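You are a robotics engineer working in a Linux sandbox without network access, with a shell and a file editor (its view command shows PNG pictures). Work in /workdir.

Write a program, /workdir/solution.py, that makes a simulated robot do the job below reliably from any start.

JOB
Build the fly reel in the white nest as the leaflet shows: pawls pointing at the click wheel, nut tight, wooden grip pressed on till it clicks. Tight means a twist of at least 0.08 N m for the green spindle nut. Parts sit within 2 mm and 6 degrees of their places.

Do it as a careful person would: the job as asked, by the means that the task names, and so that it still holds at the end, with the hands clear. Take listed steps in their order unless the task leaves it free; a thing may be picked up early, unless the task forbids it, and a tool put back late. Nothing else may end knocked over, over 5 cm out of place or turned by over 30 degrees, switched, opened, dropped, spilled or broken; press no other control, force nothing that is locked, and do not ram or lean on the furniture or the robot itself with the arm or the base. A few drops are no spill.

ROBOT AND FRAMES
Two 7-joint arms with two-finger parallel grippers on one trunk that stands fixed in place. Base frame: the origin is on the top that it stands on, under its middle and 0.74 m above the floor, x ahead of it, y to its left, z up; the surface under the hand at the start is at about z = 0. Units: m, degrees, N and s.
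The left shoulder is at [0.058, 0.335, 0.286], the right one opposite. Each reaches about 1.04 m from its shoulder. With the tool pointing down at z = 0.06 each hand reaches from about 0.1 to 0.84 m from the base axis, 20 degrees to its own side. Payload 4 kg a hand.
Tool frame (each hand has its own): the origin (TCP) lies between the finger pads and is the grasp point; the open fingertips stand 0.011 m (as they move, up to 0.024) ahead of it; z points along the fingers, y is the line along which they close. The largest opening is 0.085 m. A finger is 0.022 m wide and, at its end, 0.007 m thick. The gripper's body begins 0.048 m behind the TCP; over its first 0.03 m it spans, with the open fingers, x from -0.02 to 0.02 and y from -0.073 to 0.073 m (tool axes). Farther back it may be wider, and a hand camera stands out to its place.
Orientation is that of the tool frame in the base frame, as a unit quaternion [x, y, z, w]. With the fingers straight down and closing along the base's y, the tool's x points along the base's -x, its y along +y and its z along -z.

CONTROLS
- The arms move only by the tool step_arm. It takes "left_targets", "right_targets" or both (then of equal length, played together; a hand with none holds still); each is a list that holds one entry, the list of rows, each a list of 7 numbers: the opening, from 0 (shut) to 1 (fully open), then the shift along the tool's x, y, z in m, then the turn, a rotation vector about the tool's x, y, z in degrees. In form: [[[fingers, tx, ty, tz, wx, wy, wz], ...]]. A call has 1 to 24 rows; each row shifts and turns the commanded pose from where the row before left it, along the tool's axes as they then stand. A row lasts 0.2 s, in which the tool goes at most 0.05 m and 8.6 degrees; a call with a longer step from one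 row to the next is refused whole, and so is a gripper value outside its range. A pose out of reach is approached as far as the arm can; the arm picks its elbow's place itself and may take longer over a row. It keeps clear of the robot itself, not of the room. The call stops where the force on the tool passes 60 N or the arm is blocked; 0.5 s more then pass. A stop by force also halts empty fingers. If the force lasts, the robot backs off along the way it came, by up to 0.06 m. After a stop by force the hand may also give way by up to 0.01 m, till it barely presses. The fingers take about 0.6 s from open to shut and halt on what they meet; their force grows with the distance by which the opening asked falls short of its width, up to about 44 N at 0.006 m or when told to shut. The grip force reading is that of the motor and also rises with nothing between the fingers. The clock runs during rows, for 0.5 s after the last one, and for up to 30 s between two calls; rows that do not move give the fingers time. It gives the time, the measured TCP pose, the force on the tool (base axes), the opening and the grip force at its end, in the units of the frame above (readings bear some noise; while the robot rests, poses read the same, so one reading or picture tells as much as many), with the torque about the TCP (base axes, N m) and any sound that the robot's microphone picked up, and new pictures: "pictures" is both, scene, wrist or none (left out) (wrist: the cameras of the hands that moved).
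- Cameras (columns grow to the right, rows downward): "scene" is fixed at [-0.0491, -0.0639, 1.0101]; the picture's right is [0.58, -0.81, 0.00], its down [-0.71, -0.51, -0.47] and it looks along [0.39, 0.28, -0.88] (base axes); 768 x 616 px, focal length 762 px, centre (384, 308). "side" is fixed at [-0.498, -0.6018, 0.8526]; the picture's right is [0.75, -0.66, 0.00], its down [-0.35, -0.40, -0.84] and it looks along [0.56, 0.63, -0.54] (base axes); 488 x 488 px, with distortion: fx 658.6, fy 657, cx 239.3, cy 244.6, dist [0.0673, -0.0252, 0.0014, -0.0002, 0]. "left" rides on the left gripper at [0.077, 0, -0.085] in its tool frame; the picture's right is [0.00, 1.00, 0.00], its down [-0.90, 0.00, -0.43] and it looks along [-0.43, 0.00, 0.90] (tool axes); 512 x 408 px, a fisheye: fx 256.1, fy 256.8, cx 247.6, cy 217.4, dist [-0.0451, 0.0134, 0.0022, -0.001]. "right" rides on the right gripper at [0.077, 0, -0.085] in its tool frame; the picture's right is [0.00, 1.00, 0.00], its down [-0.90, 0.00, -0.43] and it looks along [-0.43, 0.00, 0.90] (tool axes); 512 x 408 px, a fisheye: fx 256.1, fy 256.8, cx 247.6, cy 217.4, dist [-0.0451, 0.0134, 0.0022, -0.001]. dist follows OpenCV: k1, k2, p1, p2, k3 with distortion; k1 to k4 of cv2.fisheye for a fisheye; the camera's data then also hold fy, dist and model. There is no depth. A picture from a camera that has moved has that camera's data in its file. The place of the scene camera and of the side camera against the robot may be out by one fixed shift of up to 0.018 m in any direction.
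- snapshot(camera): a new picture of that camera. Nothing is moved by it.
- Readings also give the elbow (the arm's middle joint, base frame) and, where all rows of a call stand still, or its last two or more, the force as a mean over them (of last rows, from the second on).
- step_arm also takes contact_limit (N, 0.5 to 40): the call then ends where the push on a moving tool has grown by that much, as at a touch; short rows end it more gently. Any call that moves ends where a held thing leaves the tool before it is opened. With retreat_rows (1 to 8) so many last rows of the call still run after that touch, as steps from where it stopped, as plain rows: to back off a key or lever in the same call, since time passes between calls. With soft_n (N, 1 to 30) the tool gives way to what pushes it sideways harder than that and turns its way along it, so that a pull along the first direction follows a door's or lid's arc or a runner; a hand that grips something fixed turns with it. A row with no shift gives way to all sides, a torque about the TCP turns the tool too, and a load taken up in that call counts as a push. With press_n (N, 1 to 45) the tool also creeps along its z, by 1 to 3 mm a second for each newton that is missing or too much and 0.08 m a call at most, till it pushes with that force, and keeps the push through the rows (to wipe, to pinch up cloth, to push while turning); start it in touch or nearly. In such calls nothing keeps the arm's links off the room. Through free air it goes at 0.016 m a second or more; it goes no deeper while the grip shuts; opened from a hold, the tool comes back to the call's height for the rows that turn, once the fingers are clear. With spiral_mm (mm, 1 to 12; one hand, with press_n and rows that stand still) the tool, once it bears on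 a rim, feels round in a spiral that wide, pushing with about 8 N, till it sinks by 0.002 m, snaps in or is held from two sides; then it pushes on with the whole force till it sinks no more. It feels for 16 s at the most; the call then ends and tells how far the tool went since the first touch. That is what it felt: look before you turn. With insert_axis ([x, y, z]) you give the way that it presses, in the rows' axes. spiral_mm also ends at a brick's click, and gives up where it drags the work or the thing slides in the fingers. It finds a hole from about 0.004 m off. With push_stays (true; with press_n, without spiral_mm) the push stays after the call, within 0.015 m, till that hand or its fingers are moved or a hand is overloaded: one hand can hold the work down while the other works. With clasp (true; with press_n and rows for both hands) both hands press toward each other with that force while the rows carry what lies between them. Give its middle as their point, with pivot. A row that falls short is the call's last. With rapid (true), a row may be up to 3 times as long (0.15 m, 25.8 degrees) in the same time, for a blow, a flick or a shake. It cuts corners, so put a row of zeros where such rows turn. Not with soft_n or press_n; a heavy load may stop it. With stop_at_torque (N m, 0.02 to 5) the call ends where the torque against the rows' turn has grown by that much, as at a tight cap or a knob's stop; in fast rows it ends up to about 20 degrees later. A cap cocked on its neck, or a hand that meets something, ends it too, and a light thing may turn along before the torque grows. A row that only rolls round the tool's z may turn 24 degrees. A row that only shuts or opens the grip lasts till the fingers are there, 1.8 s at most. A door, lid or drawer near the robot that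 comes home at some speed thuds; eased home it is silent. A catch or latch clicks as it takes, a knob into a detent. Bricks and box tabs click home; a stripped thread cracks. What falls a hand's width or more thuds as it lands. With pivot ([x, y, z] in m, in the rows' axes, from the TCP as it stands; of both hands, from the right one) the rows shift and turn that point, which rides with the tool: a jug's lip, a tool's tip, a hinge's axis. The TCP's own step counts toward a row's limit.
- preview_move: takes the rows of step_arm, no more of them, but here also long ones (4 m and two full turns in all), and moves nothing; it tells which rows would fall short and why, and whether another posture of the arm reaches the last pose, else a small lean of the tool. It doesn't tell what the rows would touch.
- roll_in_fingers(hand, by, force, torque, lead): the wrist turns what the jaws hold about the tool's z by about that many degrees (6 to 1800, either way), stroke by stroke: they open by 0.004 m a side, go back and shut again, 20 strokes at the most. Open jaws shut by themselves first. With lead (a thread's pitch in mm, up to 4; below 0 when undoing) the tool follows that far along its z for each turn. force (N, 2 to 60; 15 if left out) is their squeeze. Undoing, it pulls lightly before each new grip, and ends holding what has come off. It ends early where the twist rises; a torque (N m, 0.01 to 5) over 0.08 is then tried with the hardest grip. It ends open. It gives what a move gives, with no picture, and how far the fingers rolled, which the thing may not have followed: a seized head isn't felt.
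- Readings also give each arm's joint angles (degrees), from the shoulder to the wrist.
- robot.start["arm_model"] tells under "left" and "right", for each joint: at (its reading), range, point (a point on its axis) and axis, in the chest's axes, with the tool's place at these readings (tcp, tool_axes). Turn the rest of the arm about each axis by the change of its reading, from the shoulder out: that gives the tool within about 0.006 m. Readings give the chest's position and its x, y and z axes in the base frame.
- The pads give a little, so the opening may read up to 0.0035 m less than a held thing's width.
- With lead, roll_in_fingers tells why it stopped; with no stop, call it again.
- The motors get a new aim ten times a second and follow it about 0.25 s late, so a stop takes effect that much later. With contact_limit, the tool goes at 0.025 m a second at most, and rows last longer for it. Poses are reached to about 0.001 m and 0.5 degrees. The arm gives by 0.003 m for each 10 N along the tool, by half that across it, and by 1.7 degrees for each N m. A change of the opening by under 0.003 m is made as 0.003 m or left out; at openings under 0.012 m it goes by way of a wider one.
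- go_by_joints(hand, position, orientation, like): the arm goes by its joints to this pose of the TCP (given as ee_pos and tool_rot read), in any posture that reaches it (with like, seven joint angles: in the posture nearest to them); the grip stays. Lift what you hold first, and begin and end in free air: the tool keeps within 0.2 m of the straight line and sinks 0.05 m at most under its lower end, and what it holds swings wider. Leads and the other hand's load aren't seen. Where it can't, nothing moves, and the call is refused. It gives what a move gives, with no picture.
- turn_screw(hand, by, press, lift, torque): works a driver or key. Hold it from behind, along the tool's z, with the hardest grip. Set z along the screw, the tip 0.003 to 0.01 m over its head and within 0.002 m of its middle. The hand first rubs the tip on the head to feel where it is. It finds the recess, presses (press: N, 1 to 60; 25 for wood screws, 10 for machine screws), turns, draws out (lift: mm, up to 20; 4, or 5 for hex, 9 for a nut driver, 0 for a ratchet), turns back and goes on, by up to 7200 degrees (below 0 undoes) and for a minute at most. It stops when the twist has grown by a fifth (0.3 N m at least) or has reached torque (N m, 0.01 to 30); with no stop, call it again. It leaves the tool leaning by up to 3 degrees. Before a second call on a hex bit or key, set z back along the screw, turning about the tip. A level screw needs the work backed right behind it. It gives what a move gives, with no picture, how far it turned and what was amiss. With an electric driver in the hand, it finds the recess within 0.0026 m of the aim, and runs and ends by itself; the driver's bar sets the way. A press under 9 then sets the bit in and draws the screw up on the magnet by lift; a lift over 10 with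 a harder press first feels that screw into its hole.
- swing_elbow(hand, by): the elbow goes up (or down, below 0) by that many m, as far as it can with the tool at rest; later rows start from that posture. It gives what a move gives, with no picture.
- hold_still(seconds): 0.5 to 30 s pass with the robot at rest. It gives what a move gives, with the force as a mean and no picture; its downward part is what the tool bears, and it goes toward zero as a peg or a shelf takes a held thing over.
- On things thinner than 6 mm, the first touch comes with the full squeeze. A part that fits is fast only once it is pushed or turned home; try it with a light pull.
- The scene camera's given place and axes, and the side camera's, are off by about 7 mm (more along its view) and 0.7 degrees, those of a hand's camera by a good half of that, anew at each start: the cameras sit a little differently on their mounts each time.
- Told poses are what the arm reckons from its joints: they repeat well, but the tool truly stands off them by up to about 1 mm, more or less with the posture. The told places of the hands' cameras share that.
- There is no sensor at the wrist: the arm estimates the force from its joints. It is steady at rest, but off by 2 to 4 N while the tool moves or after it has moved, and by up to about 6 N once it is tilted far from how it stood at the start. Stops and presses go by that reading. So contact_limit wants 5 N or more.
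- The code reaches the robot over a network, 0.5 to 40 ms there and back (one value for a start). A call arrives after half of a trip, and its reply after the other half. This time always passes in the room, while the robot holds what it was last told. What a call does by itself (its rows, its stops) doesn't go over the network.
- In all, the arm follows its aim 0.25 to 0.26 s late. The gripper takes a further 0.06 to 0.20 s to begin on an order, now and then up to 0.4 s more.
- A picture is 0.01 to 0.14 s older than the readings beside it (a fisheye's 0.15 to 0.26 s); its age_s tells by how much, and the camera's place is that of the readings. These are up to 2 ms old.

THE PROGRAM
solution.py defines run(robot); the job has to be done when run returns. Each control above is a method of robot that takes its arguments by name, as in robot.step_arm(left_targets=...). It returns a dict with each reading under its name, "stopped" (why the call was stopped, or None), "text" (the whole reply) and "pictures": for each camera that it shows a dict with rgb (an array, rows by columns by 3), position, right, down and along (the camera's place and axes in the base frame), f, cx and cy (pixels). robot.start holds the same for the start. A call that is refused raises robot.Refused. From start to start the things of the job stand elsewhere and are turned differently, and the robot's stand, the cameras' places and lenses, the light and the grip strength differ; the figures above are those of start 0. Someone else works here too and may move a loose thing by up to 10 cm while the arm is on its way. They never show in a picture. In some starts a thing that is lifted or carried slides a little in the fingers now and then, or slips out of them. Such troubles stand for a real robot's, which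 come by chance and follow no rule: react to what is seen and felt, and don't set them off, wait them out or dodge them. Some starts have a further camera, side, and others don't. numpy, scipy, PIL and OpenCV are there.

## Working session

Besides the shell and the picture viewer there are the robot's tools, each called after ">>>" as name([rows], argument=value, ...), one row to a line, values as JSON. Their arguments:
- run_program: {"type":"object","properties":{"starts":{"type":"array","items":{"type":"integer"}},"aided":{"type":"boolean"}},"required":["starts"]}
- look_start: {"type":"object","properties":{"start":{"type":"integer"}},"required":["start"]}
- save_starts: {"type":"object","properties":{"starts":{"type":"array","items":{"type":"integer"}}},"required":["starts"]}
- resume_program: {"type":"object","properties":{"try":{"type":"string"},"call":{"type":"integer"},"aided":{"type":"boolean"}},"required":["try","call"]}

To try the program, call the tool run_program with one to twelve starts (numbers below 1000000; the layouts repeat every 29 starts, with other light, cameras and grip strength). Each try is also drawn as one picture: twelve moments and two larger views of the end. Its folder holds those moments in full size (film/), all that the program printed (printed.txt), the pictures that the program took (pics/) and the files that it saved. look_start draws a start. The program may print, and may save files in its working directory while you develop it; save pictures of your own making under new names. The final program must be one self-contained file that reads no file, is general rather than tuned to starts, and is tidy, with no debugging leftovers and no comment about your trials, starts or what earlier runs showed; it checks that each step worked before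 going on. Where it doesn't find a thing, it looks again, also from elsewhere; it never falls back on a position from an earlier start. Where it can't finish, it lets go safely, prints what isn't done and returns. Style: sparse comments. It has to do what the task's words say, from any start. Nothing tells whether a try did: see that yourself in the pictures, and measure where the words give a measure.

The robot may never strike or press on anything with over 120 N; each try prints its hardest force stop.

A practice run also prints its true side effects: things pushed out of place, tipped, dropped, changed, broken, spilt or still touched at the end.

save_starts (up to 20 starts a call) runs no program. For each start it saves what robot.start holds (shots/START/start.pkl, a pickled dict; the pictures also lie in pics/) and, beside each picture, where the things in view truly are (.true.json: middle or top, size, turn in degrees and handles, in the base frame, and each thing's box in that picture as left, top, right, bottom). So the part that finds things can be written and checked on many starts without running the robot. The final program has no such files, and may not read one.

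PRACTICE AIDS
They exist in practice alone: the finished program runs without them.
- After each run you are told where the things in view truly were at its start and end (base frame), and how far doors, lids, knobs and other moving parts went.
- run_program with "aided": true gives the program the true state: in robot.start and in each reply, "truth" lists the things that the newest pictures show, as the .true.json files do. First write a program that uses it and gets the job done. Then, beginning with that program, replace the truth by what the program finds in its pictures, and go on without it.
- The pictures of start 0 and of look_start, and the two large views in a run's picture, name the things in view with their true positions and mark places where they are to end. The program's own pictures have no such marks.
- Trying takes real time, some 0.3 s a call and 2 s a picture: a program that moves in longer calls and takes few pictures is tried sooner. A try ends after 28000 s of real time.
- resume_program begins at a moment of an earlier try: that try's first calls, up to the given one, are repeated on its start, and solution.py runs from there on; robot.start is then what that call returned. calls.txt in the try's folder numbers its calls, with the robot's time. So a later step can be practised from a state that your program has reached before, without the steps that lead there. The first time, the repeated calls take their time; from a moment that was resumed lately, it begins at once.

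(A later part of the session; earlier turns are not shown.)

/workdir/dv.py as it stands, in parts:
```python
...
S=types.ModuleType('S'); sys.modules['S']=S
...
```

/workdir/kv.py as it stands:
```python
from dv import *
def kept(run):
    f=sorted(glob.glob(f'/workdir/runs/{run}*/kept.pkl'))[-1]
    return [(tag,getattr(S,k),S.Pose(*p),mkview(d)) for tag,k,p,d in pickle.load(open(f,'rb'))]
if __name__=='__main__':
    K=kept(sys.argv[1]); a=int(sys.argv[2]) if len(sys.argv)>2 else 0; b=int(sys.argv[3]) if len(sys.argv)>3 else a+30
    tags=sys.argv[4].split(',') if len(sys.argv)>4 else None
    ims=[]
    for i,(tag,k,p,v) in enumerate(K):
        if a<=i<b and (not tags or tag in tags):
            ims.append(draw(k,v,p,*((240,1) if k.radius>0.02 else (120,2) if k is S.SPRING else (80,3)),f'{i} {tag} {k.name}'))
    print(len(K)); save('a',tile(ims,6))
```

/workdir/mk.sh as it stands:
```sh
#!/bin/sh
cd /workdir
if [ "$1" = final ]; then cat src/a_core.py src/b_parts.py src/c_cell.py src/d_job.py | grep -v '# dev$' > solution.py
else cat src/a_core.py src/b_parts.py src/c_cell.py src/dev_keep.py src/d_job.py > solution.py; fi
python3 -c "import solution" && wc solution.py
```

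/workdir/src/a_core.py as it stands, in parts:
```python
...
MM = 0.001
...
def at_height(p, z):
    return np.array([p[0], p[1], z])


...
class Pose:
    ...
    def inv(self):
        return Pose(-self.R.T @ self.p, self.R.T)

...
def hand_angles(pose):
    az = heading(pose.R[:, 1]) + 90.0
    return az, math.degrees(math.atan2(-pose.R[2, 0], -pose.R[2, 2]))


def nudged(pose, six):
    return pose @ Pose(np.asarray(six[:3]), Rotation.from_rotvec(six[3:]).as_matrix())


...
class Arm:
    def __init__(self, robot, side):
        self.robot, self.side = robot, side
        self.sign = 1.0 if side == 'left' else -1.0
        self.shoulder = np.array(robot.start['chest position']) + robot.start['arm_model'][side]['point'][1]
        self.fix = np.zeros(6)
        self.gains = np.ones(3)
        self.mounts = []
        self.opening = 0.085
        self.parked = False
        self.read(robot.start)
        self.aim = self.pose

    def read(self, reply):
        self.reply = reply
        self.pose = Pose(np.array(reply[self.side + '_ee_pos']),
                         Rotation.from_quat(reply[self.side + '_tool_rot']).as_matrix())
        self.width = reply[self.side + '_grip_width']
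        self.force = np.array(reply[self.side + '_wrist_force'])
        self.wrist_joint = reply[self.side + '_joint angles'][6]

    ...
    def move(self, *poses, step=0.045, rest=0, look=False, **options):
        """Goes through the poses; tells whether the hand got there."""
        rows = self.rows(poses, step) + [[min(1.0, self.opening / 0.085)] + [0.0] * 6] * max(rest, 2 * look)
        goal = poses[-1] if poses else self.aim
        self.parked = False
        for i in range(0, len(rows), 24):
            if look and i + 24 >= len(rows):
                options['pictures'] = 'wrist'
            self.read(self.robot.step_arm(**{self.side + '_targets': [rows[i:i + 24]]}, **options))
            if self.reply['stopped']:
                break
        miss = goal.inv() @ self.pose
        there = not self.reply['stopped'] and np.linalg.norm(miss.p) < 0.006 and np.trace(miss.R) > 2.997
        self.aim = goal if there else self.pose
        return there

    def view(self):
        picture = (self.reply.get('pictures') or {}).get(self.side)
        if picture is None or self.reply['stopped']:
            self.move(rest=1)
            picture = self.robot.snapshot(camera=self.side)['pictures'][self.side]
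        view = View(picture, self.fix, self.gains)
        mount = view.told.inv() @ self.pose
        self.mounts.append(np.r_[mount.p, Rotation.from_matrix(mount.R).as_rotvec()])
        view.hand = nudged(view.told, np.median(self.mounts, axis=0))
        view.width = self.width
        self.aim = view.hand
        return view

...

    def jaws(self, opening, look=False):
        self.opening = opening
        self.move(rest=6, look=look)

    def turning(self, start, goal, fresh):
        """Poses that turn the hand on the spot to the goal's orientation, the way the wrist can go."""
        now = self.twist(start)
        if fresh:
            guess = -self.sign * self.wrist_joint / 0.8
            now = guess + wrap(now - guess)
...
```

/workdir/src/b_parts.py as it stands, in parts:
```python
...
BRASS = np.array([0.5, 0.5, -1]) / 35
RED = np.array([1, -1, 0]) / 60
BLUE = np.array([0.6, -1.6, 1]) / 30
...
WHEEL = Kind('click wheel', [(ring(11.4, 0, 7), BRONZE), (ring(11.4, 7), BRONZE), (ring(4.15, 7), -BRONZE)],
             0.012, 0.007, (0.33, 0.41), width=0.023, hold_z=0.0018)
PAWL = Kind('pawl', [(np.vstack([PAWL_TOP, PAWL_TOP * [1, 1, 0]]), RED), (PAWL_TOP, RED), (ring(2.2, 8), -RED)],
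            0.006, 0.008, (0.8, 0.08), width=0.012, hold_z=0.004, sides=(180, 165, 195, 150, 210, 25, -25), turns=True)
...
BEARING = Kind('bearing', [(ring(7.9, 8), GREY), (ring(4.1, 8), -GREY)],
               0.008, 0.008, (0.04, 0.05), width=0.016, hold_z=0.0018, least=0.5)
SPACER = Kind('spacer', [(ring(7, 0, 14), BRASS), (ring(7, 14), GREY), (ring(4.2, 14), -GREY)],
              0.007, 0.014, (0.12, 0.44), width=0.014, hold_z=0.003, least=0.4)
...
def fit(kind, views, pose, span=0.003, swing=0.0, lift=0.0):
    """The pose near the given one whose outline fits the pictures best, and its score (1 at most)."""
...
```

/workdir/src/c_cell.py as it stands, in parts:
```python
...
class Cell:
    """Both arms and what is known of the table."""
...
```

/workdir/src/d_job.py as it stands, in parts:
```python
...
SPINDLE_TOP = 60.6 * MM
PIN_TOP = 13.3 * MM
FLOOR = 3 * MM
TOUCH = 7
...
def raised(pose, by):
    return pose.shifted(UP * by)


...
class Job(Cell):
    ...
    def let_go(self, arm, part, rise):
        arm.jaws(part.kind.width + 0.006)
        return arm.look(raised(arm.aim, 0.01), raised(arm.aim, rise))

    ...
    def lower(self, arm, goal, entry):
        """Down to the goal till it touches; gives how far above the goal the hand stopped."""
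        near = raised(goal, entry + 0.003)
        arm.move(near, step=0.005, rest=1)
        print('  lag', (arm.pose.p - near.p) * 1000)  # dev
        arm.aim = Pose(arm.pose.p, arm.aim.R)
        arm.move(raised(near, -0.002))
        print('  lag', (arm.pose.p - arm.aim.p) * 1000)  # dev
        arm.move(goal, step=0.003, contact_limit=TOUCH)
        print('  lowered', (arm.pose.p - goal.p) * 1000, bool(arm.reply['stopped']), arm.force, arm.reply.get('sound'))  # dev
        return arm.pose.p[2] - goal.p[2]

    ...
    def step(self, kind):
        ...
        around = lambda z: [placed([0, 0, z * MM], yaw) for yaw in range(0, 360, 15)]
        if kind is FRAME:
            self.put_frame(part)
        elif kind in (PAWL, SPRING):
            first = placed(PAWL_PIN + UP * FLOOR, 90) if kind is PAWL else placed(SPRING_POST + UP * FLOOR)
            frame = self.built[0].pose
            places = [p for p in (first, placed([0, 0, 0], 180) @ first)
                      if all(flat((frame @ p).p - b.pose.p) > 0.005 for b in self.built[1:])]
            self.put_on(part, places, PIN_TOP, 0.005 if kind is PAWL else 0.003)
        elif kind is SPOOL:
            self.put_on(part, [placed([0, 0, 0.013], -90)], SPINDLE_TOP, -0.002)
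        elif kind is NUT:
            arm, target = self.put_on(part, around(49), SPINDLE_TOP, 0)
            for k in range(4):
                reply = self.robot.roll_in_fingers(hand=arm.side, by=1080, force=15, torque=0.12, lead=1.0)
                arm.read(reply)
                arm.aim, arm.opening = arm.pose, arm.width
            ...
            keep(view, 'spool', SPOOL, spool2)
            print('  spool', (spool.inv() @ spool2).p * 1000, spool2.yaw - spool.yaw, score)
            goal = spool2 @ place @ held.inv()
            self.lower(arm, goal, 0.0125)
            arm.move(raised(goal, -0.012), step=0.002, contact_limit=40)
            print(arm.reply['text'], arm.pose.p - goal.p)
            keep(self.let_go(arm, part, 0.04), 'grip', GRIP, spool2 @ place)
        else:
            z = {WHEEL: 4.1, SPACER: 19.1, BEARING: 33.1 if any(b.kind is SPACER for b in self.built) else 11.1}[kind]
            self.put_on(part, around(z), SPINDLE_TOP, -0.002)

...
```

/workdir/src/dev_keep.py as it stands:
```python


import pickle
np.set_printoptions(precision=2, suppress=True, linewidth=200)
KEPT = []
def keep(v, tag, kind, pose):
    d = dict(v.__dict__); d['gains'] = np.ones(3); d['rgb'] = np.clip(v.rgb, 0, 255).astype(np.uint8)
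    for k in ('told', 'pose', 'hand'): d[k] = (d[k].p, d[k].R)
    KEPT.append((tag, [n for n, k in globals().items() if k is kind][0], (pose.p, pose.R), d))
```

```bash
cd /workdir && python3 - <<'EOF'
s=open('src/a_core.py').read()
s=s.replace("""        view.width = self.width
        self.aim = view.hand
        return view""","""        return view""")
s=s.replace("""        self.read(robot.start)
        self.aim = self.pose
""","""        self.read(robot.start)
        self.aim, self.steady = self.pose, 0
""")
a=s.index("        miss = goal.inv() @ self.pose"); b=s.index("    def view(self):")
s=s[:a]+'''        miss = goal.inv() @ self.pose
        there = not self.reply['stopped'] and np.linalg.norm(miss.p) < 0.007 and np.trace(miss.R) > 2.997
        if 'contact_limit' in options:
            self.aim = Pose(at_height(goal.p, self.pose.p[2]), goal.R) if self.reply['stopped'] else goal
        elif there:
            # The commanded pose is only reckoned; the readings pull that reckoning into line.
            self.steady += 1
            share = max(1 / (self.steady + 1), 0.15) * (np.linalg.norm(self.force) < 4 or self.steady < 3)
            self.aim = nudged(goal, share * np.r_[miss.p, Rotation.from_matrix(miss.R).as_rotvec()])
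        else:
            print('   SHORT', goal.p, hand_angles(goal), self.pose.p, self.reply['text'][:300])  # dev
            self.aim, self.steady = self.pose, 0
        return there

'''+s[b:]
s=s.replace("""    def jaws(self, opening, look=False):
        self.opening = opening
        self.move(rest=6, look=look)
""","""    def jaws(self, opening, look=False):
        self.opening = opening
        self.move(rest=6, look=look)

    def ease(self):
        \"\"\"Takes back the part of the last push that the hand could not follow.\"\"\"
        if self.pose.p[2] > self.aim.p[2] + MM:
            self.move(Pose(at_height(self.aim.p, self.pose.p[2]), self.aim.R))
""")
open('src/a_core.py','w').write(s)
s=open('src/b_parts.py').read()
s=s.replace("RED = np.array([1, -1, 0]) / 60","RED = np.array([1, -2, 1]) / 55")
open('src/b_parts.py','w').write(s)
s=open('src/d_job.py').read()
s=s.replace("""        arm.aim = Pose(arm.pose.p, arm.aim.R)
        arm.move(raised(near, -0.002))
        print('  lag', (arm.pose.p - arm.aim.p) * 1000)  # dev
""","")
s=s.replace("""        arm.jaws(part.kind.width + 0.006)
""","""        arm.ease()
        arm.jaws(part.kind.width + 0.006)
""")
s=s.replace("FLOOR = 3 * MM","FLOOR = 4 * MM").replace("PIN_TOP = 13.3 * MM","PIN_TOP = 14 * MM").replace("PIN_TOP, 0.005 if kind is PAWL else 0.003)","PIN_TOP, 0.0045 if kind is PAWL else 0.002)")
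s=s.replace("{WHEEL: 4.1, SPACER: 19.1, BEARING: 33.1 if any(b.kind is SPACER for b in self.built) else 11.1}","{WHEEL: 5.5, SPACER: 20.5, BEARING: 34.5 if any(b.kind is SPACER for b in self.built) else 12.5}")
open('src/d_job.py','w').write(s)
EOF
./mk.sh; cat > t.py <<'EOF'
from kv import *
K=kept('010')
for i in (14,21):
    _,k,p,v=K[i]; p1,s1=S.fit(k,[v],p,0.003,10); held=v.hand.inv()@p1
    v=K[i+1][3]; p2,s2=S.fit(k,[v],v.hand@held,0.004,10); d=held.inv()@v.hand.inv()@p2
    print(s1,s2,d.p*1000,d.yaw,(p.inv()@p1).p*1000,(p.inv()@p1).yaw)
EOF
python3 t.py
```

```text
 1065  6160 50709 solution.py
0.16136454095281721 0.19988182343504154 [ 0.3083 -0.1858 -0.    ] -3.1811798877520365 [-0.0429 -0.0983  0.    ] 1.8181324096957523
0.20794003122044274 0.29742968776665835 [0.2114 0.1521 0.    ] -2.9943743879419973 [ 0.0961 -0.1153  0.    ] 0.6415410810935571
```

>>> run_program(starts=[31])

```text
start 31: the program ran to its end; ended at 275 s after 114 calls; force stops 0; side effects: none; picture: runs/012_start31/film.png
truly, at the start (base frame, m): fly reel frame middle [0.31, 0.289, 0.031], turned 3.0 degrees; bronze click wheel middle [0.219, 0.065, 0.004], turned -128.0 degrees; red pawl middle [0.168, -0.001, 0.004], turned -35.0 degrees; pawl spring middle [0.219, 0.196, 0.004], turned -3.0 degrees; small spool bearing middle [0.269, -0.06, 0.004], turned 60.0 degrees; red pawl middle [0.19, -0.083, 0.004], turned -58.0 degrees; pawl spring middle [0.087, 0.042, 0.004], turned -175.0 degrees; small spool bearing middle [0.201, 0.142, 0.004], turned 52.0 degrees; brass bearing spacer middle [0.45, 0.272, 0.007], turned -21.0 degrees; fly reel spool middle [0.424, -0.068, 0.02], turned 67.0 degrees; green spindle nut middle [0.139, 0.084, 0.007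], turned -92.0 degrees; wooden grip middle [0.266, 0.038, 0.007], turned -30.0 degrees; fly reel leaflet middle [0.627, 0.055, 0.133], turned -95.0 degrees; knurled rotor nut middle [0.362, -0.266, 0.007], turned -95.0 degrees; rusty bearing middle [0.292, -0.26, 0.006], turned -95.0 degrees; care kit case middle [0.358, 0.598, 0.012], turned -95.0 degrees
truly, at the end (base frame, m): fly reel frame middle [0.362, 0.08, 0.037], turned -95.0 degrees; bronze click wheel middle [0.354, 0.081, 0.016], turned -149.0 degrees; red pawl middle [0.355, 0.101, 0.014], turned 80.0 degrees; pawl spring middle [0.219, 0.196, 0.004], turned -3.0 degrees; small spool bearing middle [0.269, -0.06, 0.004], turned 60.0 degrees; red pawl middle [0.352, 0.06, 0.014], turned -93.0 degrees; pawl spring middle [0.087, 0.042, 0.004], turned -175.0 degrees; small spool bearing middle [0.201, 0.142, 0.004], turned 52.0 degrees; brass bearing spacer middle [0.45, 0.272, 0.007], turned -21.0 degrees; fly reel spool middle [0.424, -0.068, 0.02], turned 67.0 degrees; green spindle nut middle [0.139, 0.084, 0.007], turned -92.0 degrees; wooden grip middle [0.266, 0.038, 0.007], turned -30.0 degrees; pink swab carton middle [0.178, 0.658, 0.031], turned -95.0 degrees; gear brush middle [0.19, 0.791, 0.045], turned -95.0 degrees; white oiler middle [0.171, 0.59, 0.04], turned -95.0 degrees; yellow grease jar middle [0.185, 0.733, 0.021], turned -95.0 degrees
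0.0 0.5
  seen frame [ 0.35 -0.21] 0.2 0.49
  down [-0.21 -0.48 -0.1 ] None [-1.2  1.   0.1]
  closed 0.0076 0.4 [-0.24  0.03  0.06] -0.2
  carried 0.0076 0.37 [-0.19  0.19  0.  ] -0.4 None
  lag [-0.96  0.02 -0.84]
  lowered [-0.66  0.12  3.06] True [-1.   0.4 -0.3] None
  frame [-0.15 -0.37  0.52] 0.28 0.49
plan click wheel right [-45.  -0.] [-65.  -0.] 0.0
  seen click wheel [0.24 0.36] 0.0 0.63
  seen click wheel [-0.5  -0.11] 0.0 0.43
  down [-0.3   0.44 -0.58] None [-0.5  0.9  0.7]
  closed 0.0219 0.32 [ 0.08 -0.55  0.69] 0.0
  carried 0.0219 0.49 [0.16 0.1  0.  ] 0.0 None
  frame [ 0.   -0.09  0.08] -0.16 0.4
  lag [ 0.25 -0.09 -0.29]
  lowered [-0.05 -0.09  1.71] True [-0.2  0.7  1.5] None
  frame [ 0.09 -0.14  0.25] 0.27 0.38
  placed [0.48 0.08 0.  ] 0.0 0.6
plan pawl right [-37.  -0.] [85. -0.] 3.4
  seen pawl [ 0.57 -0.65] 0.0 0.65
  seen pawl [-0.19  0.36] 1.9 0.44
  down [-0.2   0.13 -0.4 ] None [-0.3  0.7 -0.4]
  closed 0.0119 0.17 [-0.5  -0.18  0.48] 2.5
  carried 0.0119 0.19 [ 0.35 -0.06  0.  ] 1.8 None
  frame [-0.13 -0.63 -0.05] 0.38 0.27
  lag [ 0.46  0.44 -0.1 ]
  lowered [-0.34  0.14  0.3 ] False [ 0.2  0.6 -0.2] None
  frame [-0.38 -0.38 -0.25] 0.29 0.31
  placed [-0.29  0.32  0.  ] -6.0 0.81
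plan pawl left [-60.  -0.] [265.  -0.] 3.8
  seen pawl [0.51 0.29] 0.0 0.7
  seen pawl [ 0.06 -0.23] 0.7 0.42
  down [ 0.81  0.08 -0.3 ] None [ 0.3 -0.5 -1.2]
  closed 0.0119 0.21 [0.26 0.29 0.07] -1.2
  carried 0.0119 0.25 [ 0.29 -0.45  0.  ] 3.8 None
  frame [ 0.12  0.29 -0.45] 0.36 0.27
  lag [0.53 0.08 0.3 ]
  lowered [ 0.03 -0.02  0.5 ] False [ 0.8 -0.7 -1. ] None
  frame [ 0.45  0.33 -0.55] -0.17 0.32
  placed [-0.14 -0.31  0.  ] 3.3 0.81
plan spring right [103.  -0.] [10. -0.] 4.9
   SHORT [0.22 0.18 0.1 ] (102.65373993779093, -0.0) [ 0.28 -0.03  0.23] time_s: 259.8
left_ee_pos: [0.2443, 0.6634, 0.3587]
left_tool_rot: [0.244, 0.97, -0.001, 0.002]
left_wrist_force: [0.8, -0.5, -0.5]
left_moment: [0.04, 0.1, 0.18]
left_grip_width: 0.0175
left_grip_force: 0.0
left_joint angles: [77.7, -11.7, 132.9, 87.9, 8.4, 84.3, -96.9]
left_elbow: [0.0589, 0.4121,
Not finished: the spring was lost
   SHORT [ 0.24 -0.67  0.36] (208.0, -0.0) [ 0.33 -0.16  0.36] time_s: 269.0
left_ee_pos: [0.2445, 0.6631, 0.3586]
left_tool_rot: [0.244, 0.97, -0.001, 0.001]
left_wrist_force: [0.6, -0.2, -0.4]
left_moment: [0.0, 0.06, 0.16]
left_grip_width: 0.0175
left_grip_force: 0.1
left_joint angles: [77.7, -11.6, 132.8, 87.9, 8.4, 84.3, -96.9]
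left_elbow: [0.0589, 0.4121,
```

```bash
cd /workdir && ls src && tail -12 runs/012_start31/calls.txt | tr '\n' ';' && grep -n "SHORT" src/a_core.py && python3 - <<'EOF'
s=open('/workdir/src/a_core.py').read()
s=s.replace("self.pose.p, self.reply['text'][:300])  # dev","self.pose.p, hand_angles(self.pose), self.reply['stopped'], self.reply[self.side + '_joint angles'], self.reply['text'][-250:])  # dev")
open('/workdir/src/a_core.py','w').write(s)
EOF
cat > src/dev_exp.py <<'EOF'

np.set_printoptions(precision=3, suppress=True, linewidth=200)
def run(robot):
    cell = Cell(robot)
    arm = cell.arms[0]
    print(robot.start['text'][-900:])
    print({k: v for k, v in robot.start.items() if k not in ('pictures', 'text', 'arm_model')}.keys())
EOF
cat src/a_core.py src/b_parts.py src/c_cell.py src/dev_exp.py > solution.py
```

```text
a_core.py
b_parts.py
c_cell.py
d_job.py
dev_exp.py
dev_keep.py
dev_survey.py
103 237.8 s step_arm;104 243.8 s step_arm;105 245.8 s step_arm;106 251.9 s step_arm;107 251.9 s preview_move;108 252.0 s preview_move;109 257.4 s step_arm;110 259.8 s step_arm;111 265.2 s step_arm;112 267.4 s step_arm;113 269.0 s step_arm;114 274.6 s step_arm;218:            print('   SHORT', goal.p, hand_angles(goal), self.pose.p, self.reply['text'][:300])  # dev
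```

```bash
cd /workdir && cat mk.sh && wc -l src/* && cat src/a_core.py
```

```text
#!/bin/sh
cd /workdir
if [ "$1" = final ]; then cat src/a_core.py src/b_parts.py src/c_cell.py src/d_job.py | grep -v '# dev$' > solution.py
else cat src/a_core.py src/b_parts.py src/c_cell.py src/dev_keep.py src/d_job.py > solution.py; fi
python3 -c "import solution" && wc solution.py
  341 src/a_core.py
  221 src/b_parts.py
  200 src/c_cell.py
  294 src/d_job.py
    7 src/dev_exp.py
    9 src/dev_keep.py
   15 src/dev_survey.py
 1087 total
"""Builds the fly reel in the white nest, in the leaflet's order."""
import itertools
import math
from dataclasses import dataclass

import cv2
import numpy as np
from scipy.optimize import least_squares
from scipy.spatial import cKDTree
from scipy.spatial.transform import Rotation

MM = 0.001
UP = np.array([0.0, 0.0, 1.0])

# Nest axes: x towards the frame's foot, y to the left. Sizes in m.
SCREWS = np.array([[60, 58, 6.4], [60, -58, 6.4], [-60, -58, 6.4], [-60, 58, 6.4]]) * MM
PEGS = np.array([[51.6, 10.6], [51.6, -10.6], [-16.6, 52.8], [-16.6, -52.8], [-57, 0]]) * MM
PLATE_TOP = 6 * MM
SEAT = np.array([-2.4 * MM, 0, PLATE_TOP])
TRAVEL_Z = 0.105


class Trouble(Exception):
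    """A step that cannot be finished."""


def wrap(deg):
    return (deg + 180.0) % 360.0 - 180.0


def heading(v):
    return math.degrees(math.atan2(v[1], v[0]))


def toward(deg):
    return np.array([math.cos(math.radians(deg)), math.sin(math.radians(deg)), 0.0])


def rot_z(deg):
    c, s, _ = toward(deg)
    return np.array([[c, -s, 0], [s, c, 0], [0, 0, 1.0]])


def rot_y(deg):
    c, s, _ = toward(deg)
    return np.array([[c, 0, s], [0, 1.0, 0], [-s, 0, c]])


def flat(v):
    return float(np.hypot(v[0], v[1]))


def at_height(p, z):
    return np.array([p[0], p[1], z])


@dataclass
class Pose:
    p: np.ndarray
    R: np.ndarray

    def __matmul__(self, other):
        if isinstance(other, Pose):
            return Pose(self.p + self.R @ other.p, self.R @ other.R)
        return np.asarray(other, float) @ self.R.T + self.p

    def inv(self):
        return Pose(-self.R.T @ self.p, self.R.T)

    def shifted(self, d):
        return Pose(self.p + d, self.R)

    @property
    def yaw(self):
        return heading(self.R[:, 0])


def placed(p, yaw=0.0):
    return Pose(np.array(p, float), rot_z(yaw))


def hand_pose(p, az, lean=0.0):
    """Fingers down, the camera on the side az; a lean above 0 lowers the camera."""
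    return Pose(np.array(p, float), rot_z(az) @ rot_y(lean) @ np.diag([1.0, -1.0, -1.0]))


def hand_angles(pose):
    az = heading(pose.R[:, 1]) + 90.0
    return az, math.degrees(math.atan2(-pose.R[2, 0], -pose.R[2, 2]))


def nudged(pose, six):
    return pose @ Pose(np.asarray(six[:3]), Rotation.from_rotvec(six[3:]).as_matrix())


def tip_reach(width):
    """How far the fingertips stand ahead of the TCP."""
    return float(np.interp(width, [0, 0.017, 0.03, 0.051, 0.085], [0.0242, 0.0242, 0.0235, 0.0209, 0.0113]))


class View:
    """A picture of a hand's fisheye camera."""

    def __init__(self, picture, fix, gains):
        axes = np.array([picture['right'], picture['down'], picture['along']], float).T
        self.told = Pose(np.array(picture['position'], float), Rotation.from_matrix(axes).as_matrix())
        self.pose = nudged(self.told, fix)
        self.rgb = picture['rgb'].astype(np.float32) * np.float32(gains)
        self.f = np.array([picture['f'], picture.get('fy', picture['f'])])
        self.c = np.array([picture['cx'], picture['cy']])
        self.k = np.r_[np.asarray(picture['dist'], float)[3::-1], 1.0]

    def project(self, points, pose=None):
        pose = pose or self.pose
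        q = (np.asarray(points, float) - pose.p) @ pose.R
        r = np.hypot(q[..., 0], q[..., 1]) + 1e-12
        t = np.arctan2(r, q[..., 2])
        return q[..., :2] * (t * np.polyval(self.k, t * t) / r)[..., None] * self.f + self.c

    def sees(self, points, edge=6):
        uv = self.project(points)
        h, w = self.rgb.shape[:2]
        inside = (uv[..., 0] > edge) & (uv[..., 0] < w - edge) & (uv[..., 1] > edge) & (uv[..., 1] < h - edge)
        return inside & (np.linalg.norm((uv - self.c) / self.f, axis=-1) < 0.97)

    def sample(self, points, image=None):
        uv = self.project(points).astype(np.float32)
        image = self.rgb if image is None else image
        grid = uv.reshape(-1, uv.shape[-2], 2)
        out = cv2.remap(image, grid[..., 0], grid[..., 1], cv2.INTER_LINEAR, borderMode=cv2.BORDER_REPLICATE)
        return out.reshape(uv.shape[:-1] + image.shape[2:])


def plan_grid(centre, half, step):
    g = np.arange(-round(half / step), round(half / step) + 1) * step
    x, y = np.meshgrid(g, g)
    return np.stack([x, y, np.zeros_like(x)], -1) + centre


def disc(radius):
    return cv2.getStructuringElement(cv2.MORPH_ELLIPSE, (2 * radius + 1, 2 * radius + 1))


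class Arm:
    def __init__(self, robot, side):
        self.robot, self.side = robot, side
        self.sign = 1.0 if side == 'left' else -1.0
        self.shoulder = np.array(robot.start['chest position']) + robot.start['arm_model'][side]['point'][1]
        self.fix = np.zeros(6)
        self.gains = np.ones(3)
        self.mounts = []
        self.opening = 0.085
        self.parked = False
        self.read(robot.start)
        self.aim, self.steady = self.pose, 0

    def read(self, reply):
        self.reply = reply
        self.pose = Pose(np.array(reply[self.side + '_ee_pos']),
                         Rotation.from_quat(reply[self.side + '_tool_rot']).as_matrix())
        self.width = reply[self.side + '_grip_width']
        self.force = np.array(reply[self.side + '_wrist_force'])
        self.wrist_joint = reply[self.side + '_joint angles'][6]

    def slack(self, pose):
        """How far the wrist is from the nearest and the farthest that the elbow allows."""
        stretch = np.linalg.norm(pose @ [0, 0, -0.31] - self.shoulder)
        return min(stretch - 0.243, 0.722 - stretch)

    def twist(self, pose):
        """The camera's side against the arm's direction; the wrist cannot go round through 180."""
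        return wrap(hand_angles(pose)[0] - heading(pose.p - self.shoulder))

    def rows(self, poses, step=0.045, turn=8.0, start=None):
        rows, last = [], start or self.aim
        for goal in poses:
            (az0, lean0), (az1, lean1) = hand_angles(last), hand_angles(goal)
            swing = wrap(az1 - az0)
            n = max(1, math.ceil(max(np.linalg.norm(goal.p - last.p) / step, math.hypot(swing, lean1 - lean0) / turn)))
            first = last
            for k in np.arange(1, n + 1) / n:
                pose = goal if k == 1 else hand_pose(first.p + k * (goal.p - first.p), az0 + k * swing,
                                                     lean0 + k * (lean1 - lean0))
                d = last.inv() @ pose
                rows.append([min(1.0, self.opening / 0.085), *d.p, *Rotation.from_matrix(d.R).as_rotvec(degrees=True)])
                last = pose
        return [[float(v) for v in row] for row in rows]

    def can_follow(self, poses):
        rows = self.rows(poses, step=0.15, turn=45.0)
        if len(rows) > 24:
            rows = self.rows(poses, step=0.5, turn=90.0)
        text = self.robot.preview_move(**{self.side + '_targets': [rows]})['text']
        if 'short' in text: print('   preview', len(rows), text[:260])  # dev
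        return 'short' not in text

    def move(self, *poses, step=0.045, rest=0, look=False, **options):
        """Goes through the poses; tells whether the hand got there."""
        rows = self.rows(poses, step) + [[min(1.0, self.opening / 0.085)] + [0.0] * 6] * max(rest, 2 * look)
        goal = poses[-1] if poses else self.aim
        self.parked = False
        for i in range(0, len(rows), 24):
            if look and i + 24 >= len(rows):
                options['pictures'] = 'wrist'
            self.read(self.robot.step_arm(**{self.side + '_targets': [rows[i:i + 24]]}, **options))
            if self.reply['stopped']:
                break
        miss = goal.inv() @ self.pose
        there = not self.reply['stopped'] and np.linalg.norm(miss.p) < 0.007 and np.trace(miss.R) > 2.997
        if 'contact_limit' in options:
            self.aim = Pose(at_height(goal.p, self.pose.p[2]), goal.R) if self.reply['stopped'] else goal
        elif there:
            # The commanded pose is only reckoned; the readings pull that reckoning into line.
            self.steady += 1
            share = max(1 / (self.steady + 1), 0.15) * (np.linalg.norm(self.force) < 4 or self.steady < 3)
            self.aim = nudged(goal, share * np.r_[miss.p, Rotation.from_matrix(miss.R).as_rotvec()])
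        else:
            print('   SHORT', goal.p, hand_angles(goal), self.pose.p, hand_angles(self.pose), self.reply['stopped'], self.reply[self.side + '_joint angles'], self.reply['text'][-250:])  # dev
            self.aim, self.steady = self.pose, 0
        return there

    def view(self):
        picture = (self.reply.get('pictures') or {}).get(self.side)
        if picture is None or self.reply['stopped']:
            self.move(rest=1)
            picture = self.robot.snapshot(camera=self.side)['pictures'][self.side]
        view = View(picture, self.fix, self.gains)
        mount = view.told.inv() @ self.pose
        self.mounts.append(np.r_[mount.p, Rotation.from_matrix(mount.R).as_rotvec()])
        view.hand = nudged(view.told, np.median(self.mounts, axis=0))
        return view

    def look(self, *poses):
        self.move(*poses, look=True)
        return self.view()

    def jaws(self, opening, look=False):
        self.opening = opening
        self.move(rest=6, look=look)

    def ease(self):
        """Takes back the part of the last push that the hand could not follow."""
        if self.pose.p[2] > self.aim.p[2] + MM:
            self.move(Pose(at_height(self.aim.p, self.pose.p[2]), self.aim.R))

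    def turning(self, start, goal, fresh):
        """Poses that turn the hand on the spot to the goal's orientation, the way the wrist can go."""
        now = self.twist(start)
        if fresh:
            guess = -self.sign * self.wrist_joint / 0.8
            now = guess + wrap(now - guess)
        (az0, lean0), (az1, lean1) = hand_angles(start), hand_angles(goal)
        drift = wrap(heading(goal.p - self.shoulder) - heading(start.p - self.shoulder))
        swing = self.twist(goal) + drift - now
        if abs(now + wrap(swing) - drift) < 190:
            swing = min(swing, wrap(swing), key=abs)
        n = max(1, math.ceil(abs(swing) / 90))
        return [hand_pose(start.p, az0 + swing * k / n, lean0 + (lean1 - lean0) * k / n) for k in range(1, n + 1)]


def screw_spots(view, points):
    """Where the picture shows the nest's dark screw heads near these points."""
    grey = view.rgb.mean(2)
    dark = (grey < 0.55 * cv2.morphologyEx(grey, cv2.MORPH_CLOSE, disc(11))).astype(np.uint8)
    _, labels, stats, centres = cv2.connectedComponentsWithStats(dark)
    rows, columns = np.indices(grey.shape)
    found = {}
    for j, point in enumerate(points):
        scale = view.f[0] / np.linalg.norm(point - view.pose.p)
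        if not view.sees(point, 12):
            continue
        off = np.linalg.norm(centres - view.project(point), axis=1)
        area = stats[:, 4] / (math.pi * (0.004 * scale) ** 2)
        off[(area < 0.3) | (area > 1.7)] = 1e9
        if off.min() > 0.02 * scale:
            continue
        core = (labels == off.argmin()).astype(np.uint8)
        patch = cv2.dilate(core, disc(2))
        around = grey[cv2.dilate(patch, disc(1)) > patch]
        if around.min() > 0.65 * np.median(around):
            light, low = 0.9 * np.median(around), 1.2 * np.percentile(grey[core > 0], 30)
            weight = np.clip((light - grey) / (light - low), 0, 1) * patch
            found[j] = np.array([(weight * columns).sum(), (weight * rows).sum()]) / weight.sum()
    return found


def find_nest(view):
    grid = plan_grid(at_height(view.pose.p, SCREWS[0, 2]), 0.42, 0.0015)
    grey = view.sample(grid).mean(2) * view.sees(grid)
    light = cv2.morphologyEx(grey, cv2.MORPH_CLOSE, disc(6))
    dark = (grey < 0.62 * light) & (light > 0.7 * np.percentile(grey, 95))
    _, _, stats, centres = cv2.connectedComponentsWithStats(dark.astype(np.uint8))
    spots = [grid[0, 0] + np.r_[c * 0.0015, 0] for c, s in zip(centres, stats) if 8 < s[4] < 70 and max(s[2:4]) < 14]
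    if len(spots) < 3:
        return None
    spots = np.array(spots)
    inner = plan_grid(UP * PLATE_TOP, 0.045, 0.005)
    best = (0, None)
    for a, b in itertools.permutations(spots, 2):
        if abs(flat(a - b) - 0.118) > 0.009:
            continue
        yaw = heading(a - b) - 90
        nest = placed(at_height((a + b) / 2 - 0.06 * toward(yaw), 0), yaw)
        hits = (np.linalg.norm((nest @ SCREWS)[:, None] - spots, axis=2).min(1) < 0.008).sum()
        face = view.sample(nest @ inner).mean(2)
        if hits < 3 or np.percentile(face, 20) < 0.8 * np.median(face):
            continue
        score = hits + np.median(face) / 100
        if score > best[0]:
            best = (score, nest)
    return best[1]


def peg_shade(views, nest):
    """How much darker the plate is where this pose of the nest has its pegs."""
    feet = np.c_[PEGS, np.full(len(PEGS), PLATE_TOP + 2 * MM)][:, None] + plan_grid(0, 0.002, 0.001).reshape(-1, 3)
    shade = []
    for view in views:
        grey = view.rgb.mean(2)
        ratio = grey / (cv2.morphologyEx(grey, cv2.MORPH_CLOSE, disc(14)) + 1)
        shade.append(1 - view.sample(nest @ feet, ratio).mean(1))
    return np.median(shade, axis=0).mean()


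def fit_mount(views, nest):
    """The camera's true seat on the hand and the nest's pose, from the screws in several pictures."""
    def misses(x, seen):
        screws = placed(at_height(x[6:8], 0), x[8]) @ SCREWS
        out = [v.project(screws[j], nudged(v.told, x[:6])) - uv for v, spots in seen for j, uv in spots.items()]
        return np.r_[np.ravel(out), x[:3] * 40, x[3:6] * 20]

    x = np.r_[np.zeros(6), nest.p[:2], nest.yaw]
    for _ in range(2):
        for view in views:
            view.pose = nudged(view.told, x[:6])
        seen = [(v, screw_spots(v, placed(at_height(x[6:8], 0), x[8]) @ SCREWS)) for v in views]
        if sum(len(spots) >= 3 for _, spots in seen) < 3:
            return None
        fit = least_squares(misses, x, args=(seen,), loss='soft_l1', f_scale=0.5, x_scale=[MM] * 8 + [0.1])
        x = fit.x
    return x[:6], placed(at_height(x[6:8], 0), x[8]), float(np.percentile(np.abs(fit.fun), 80))
```

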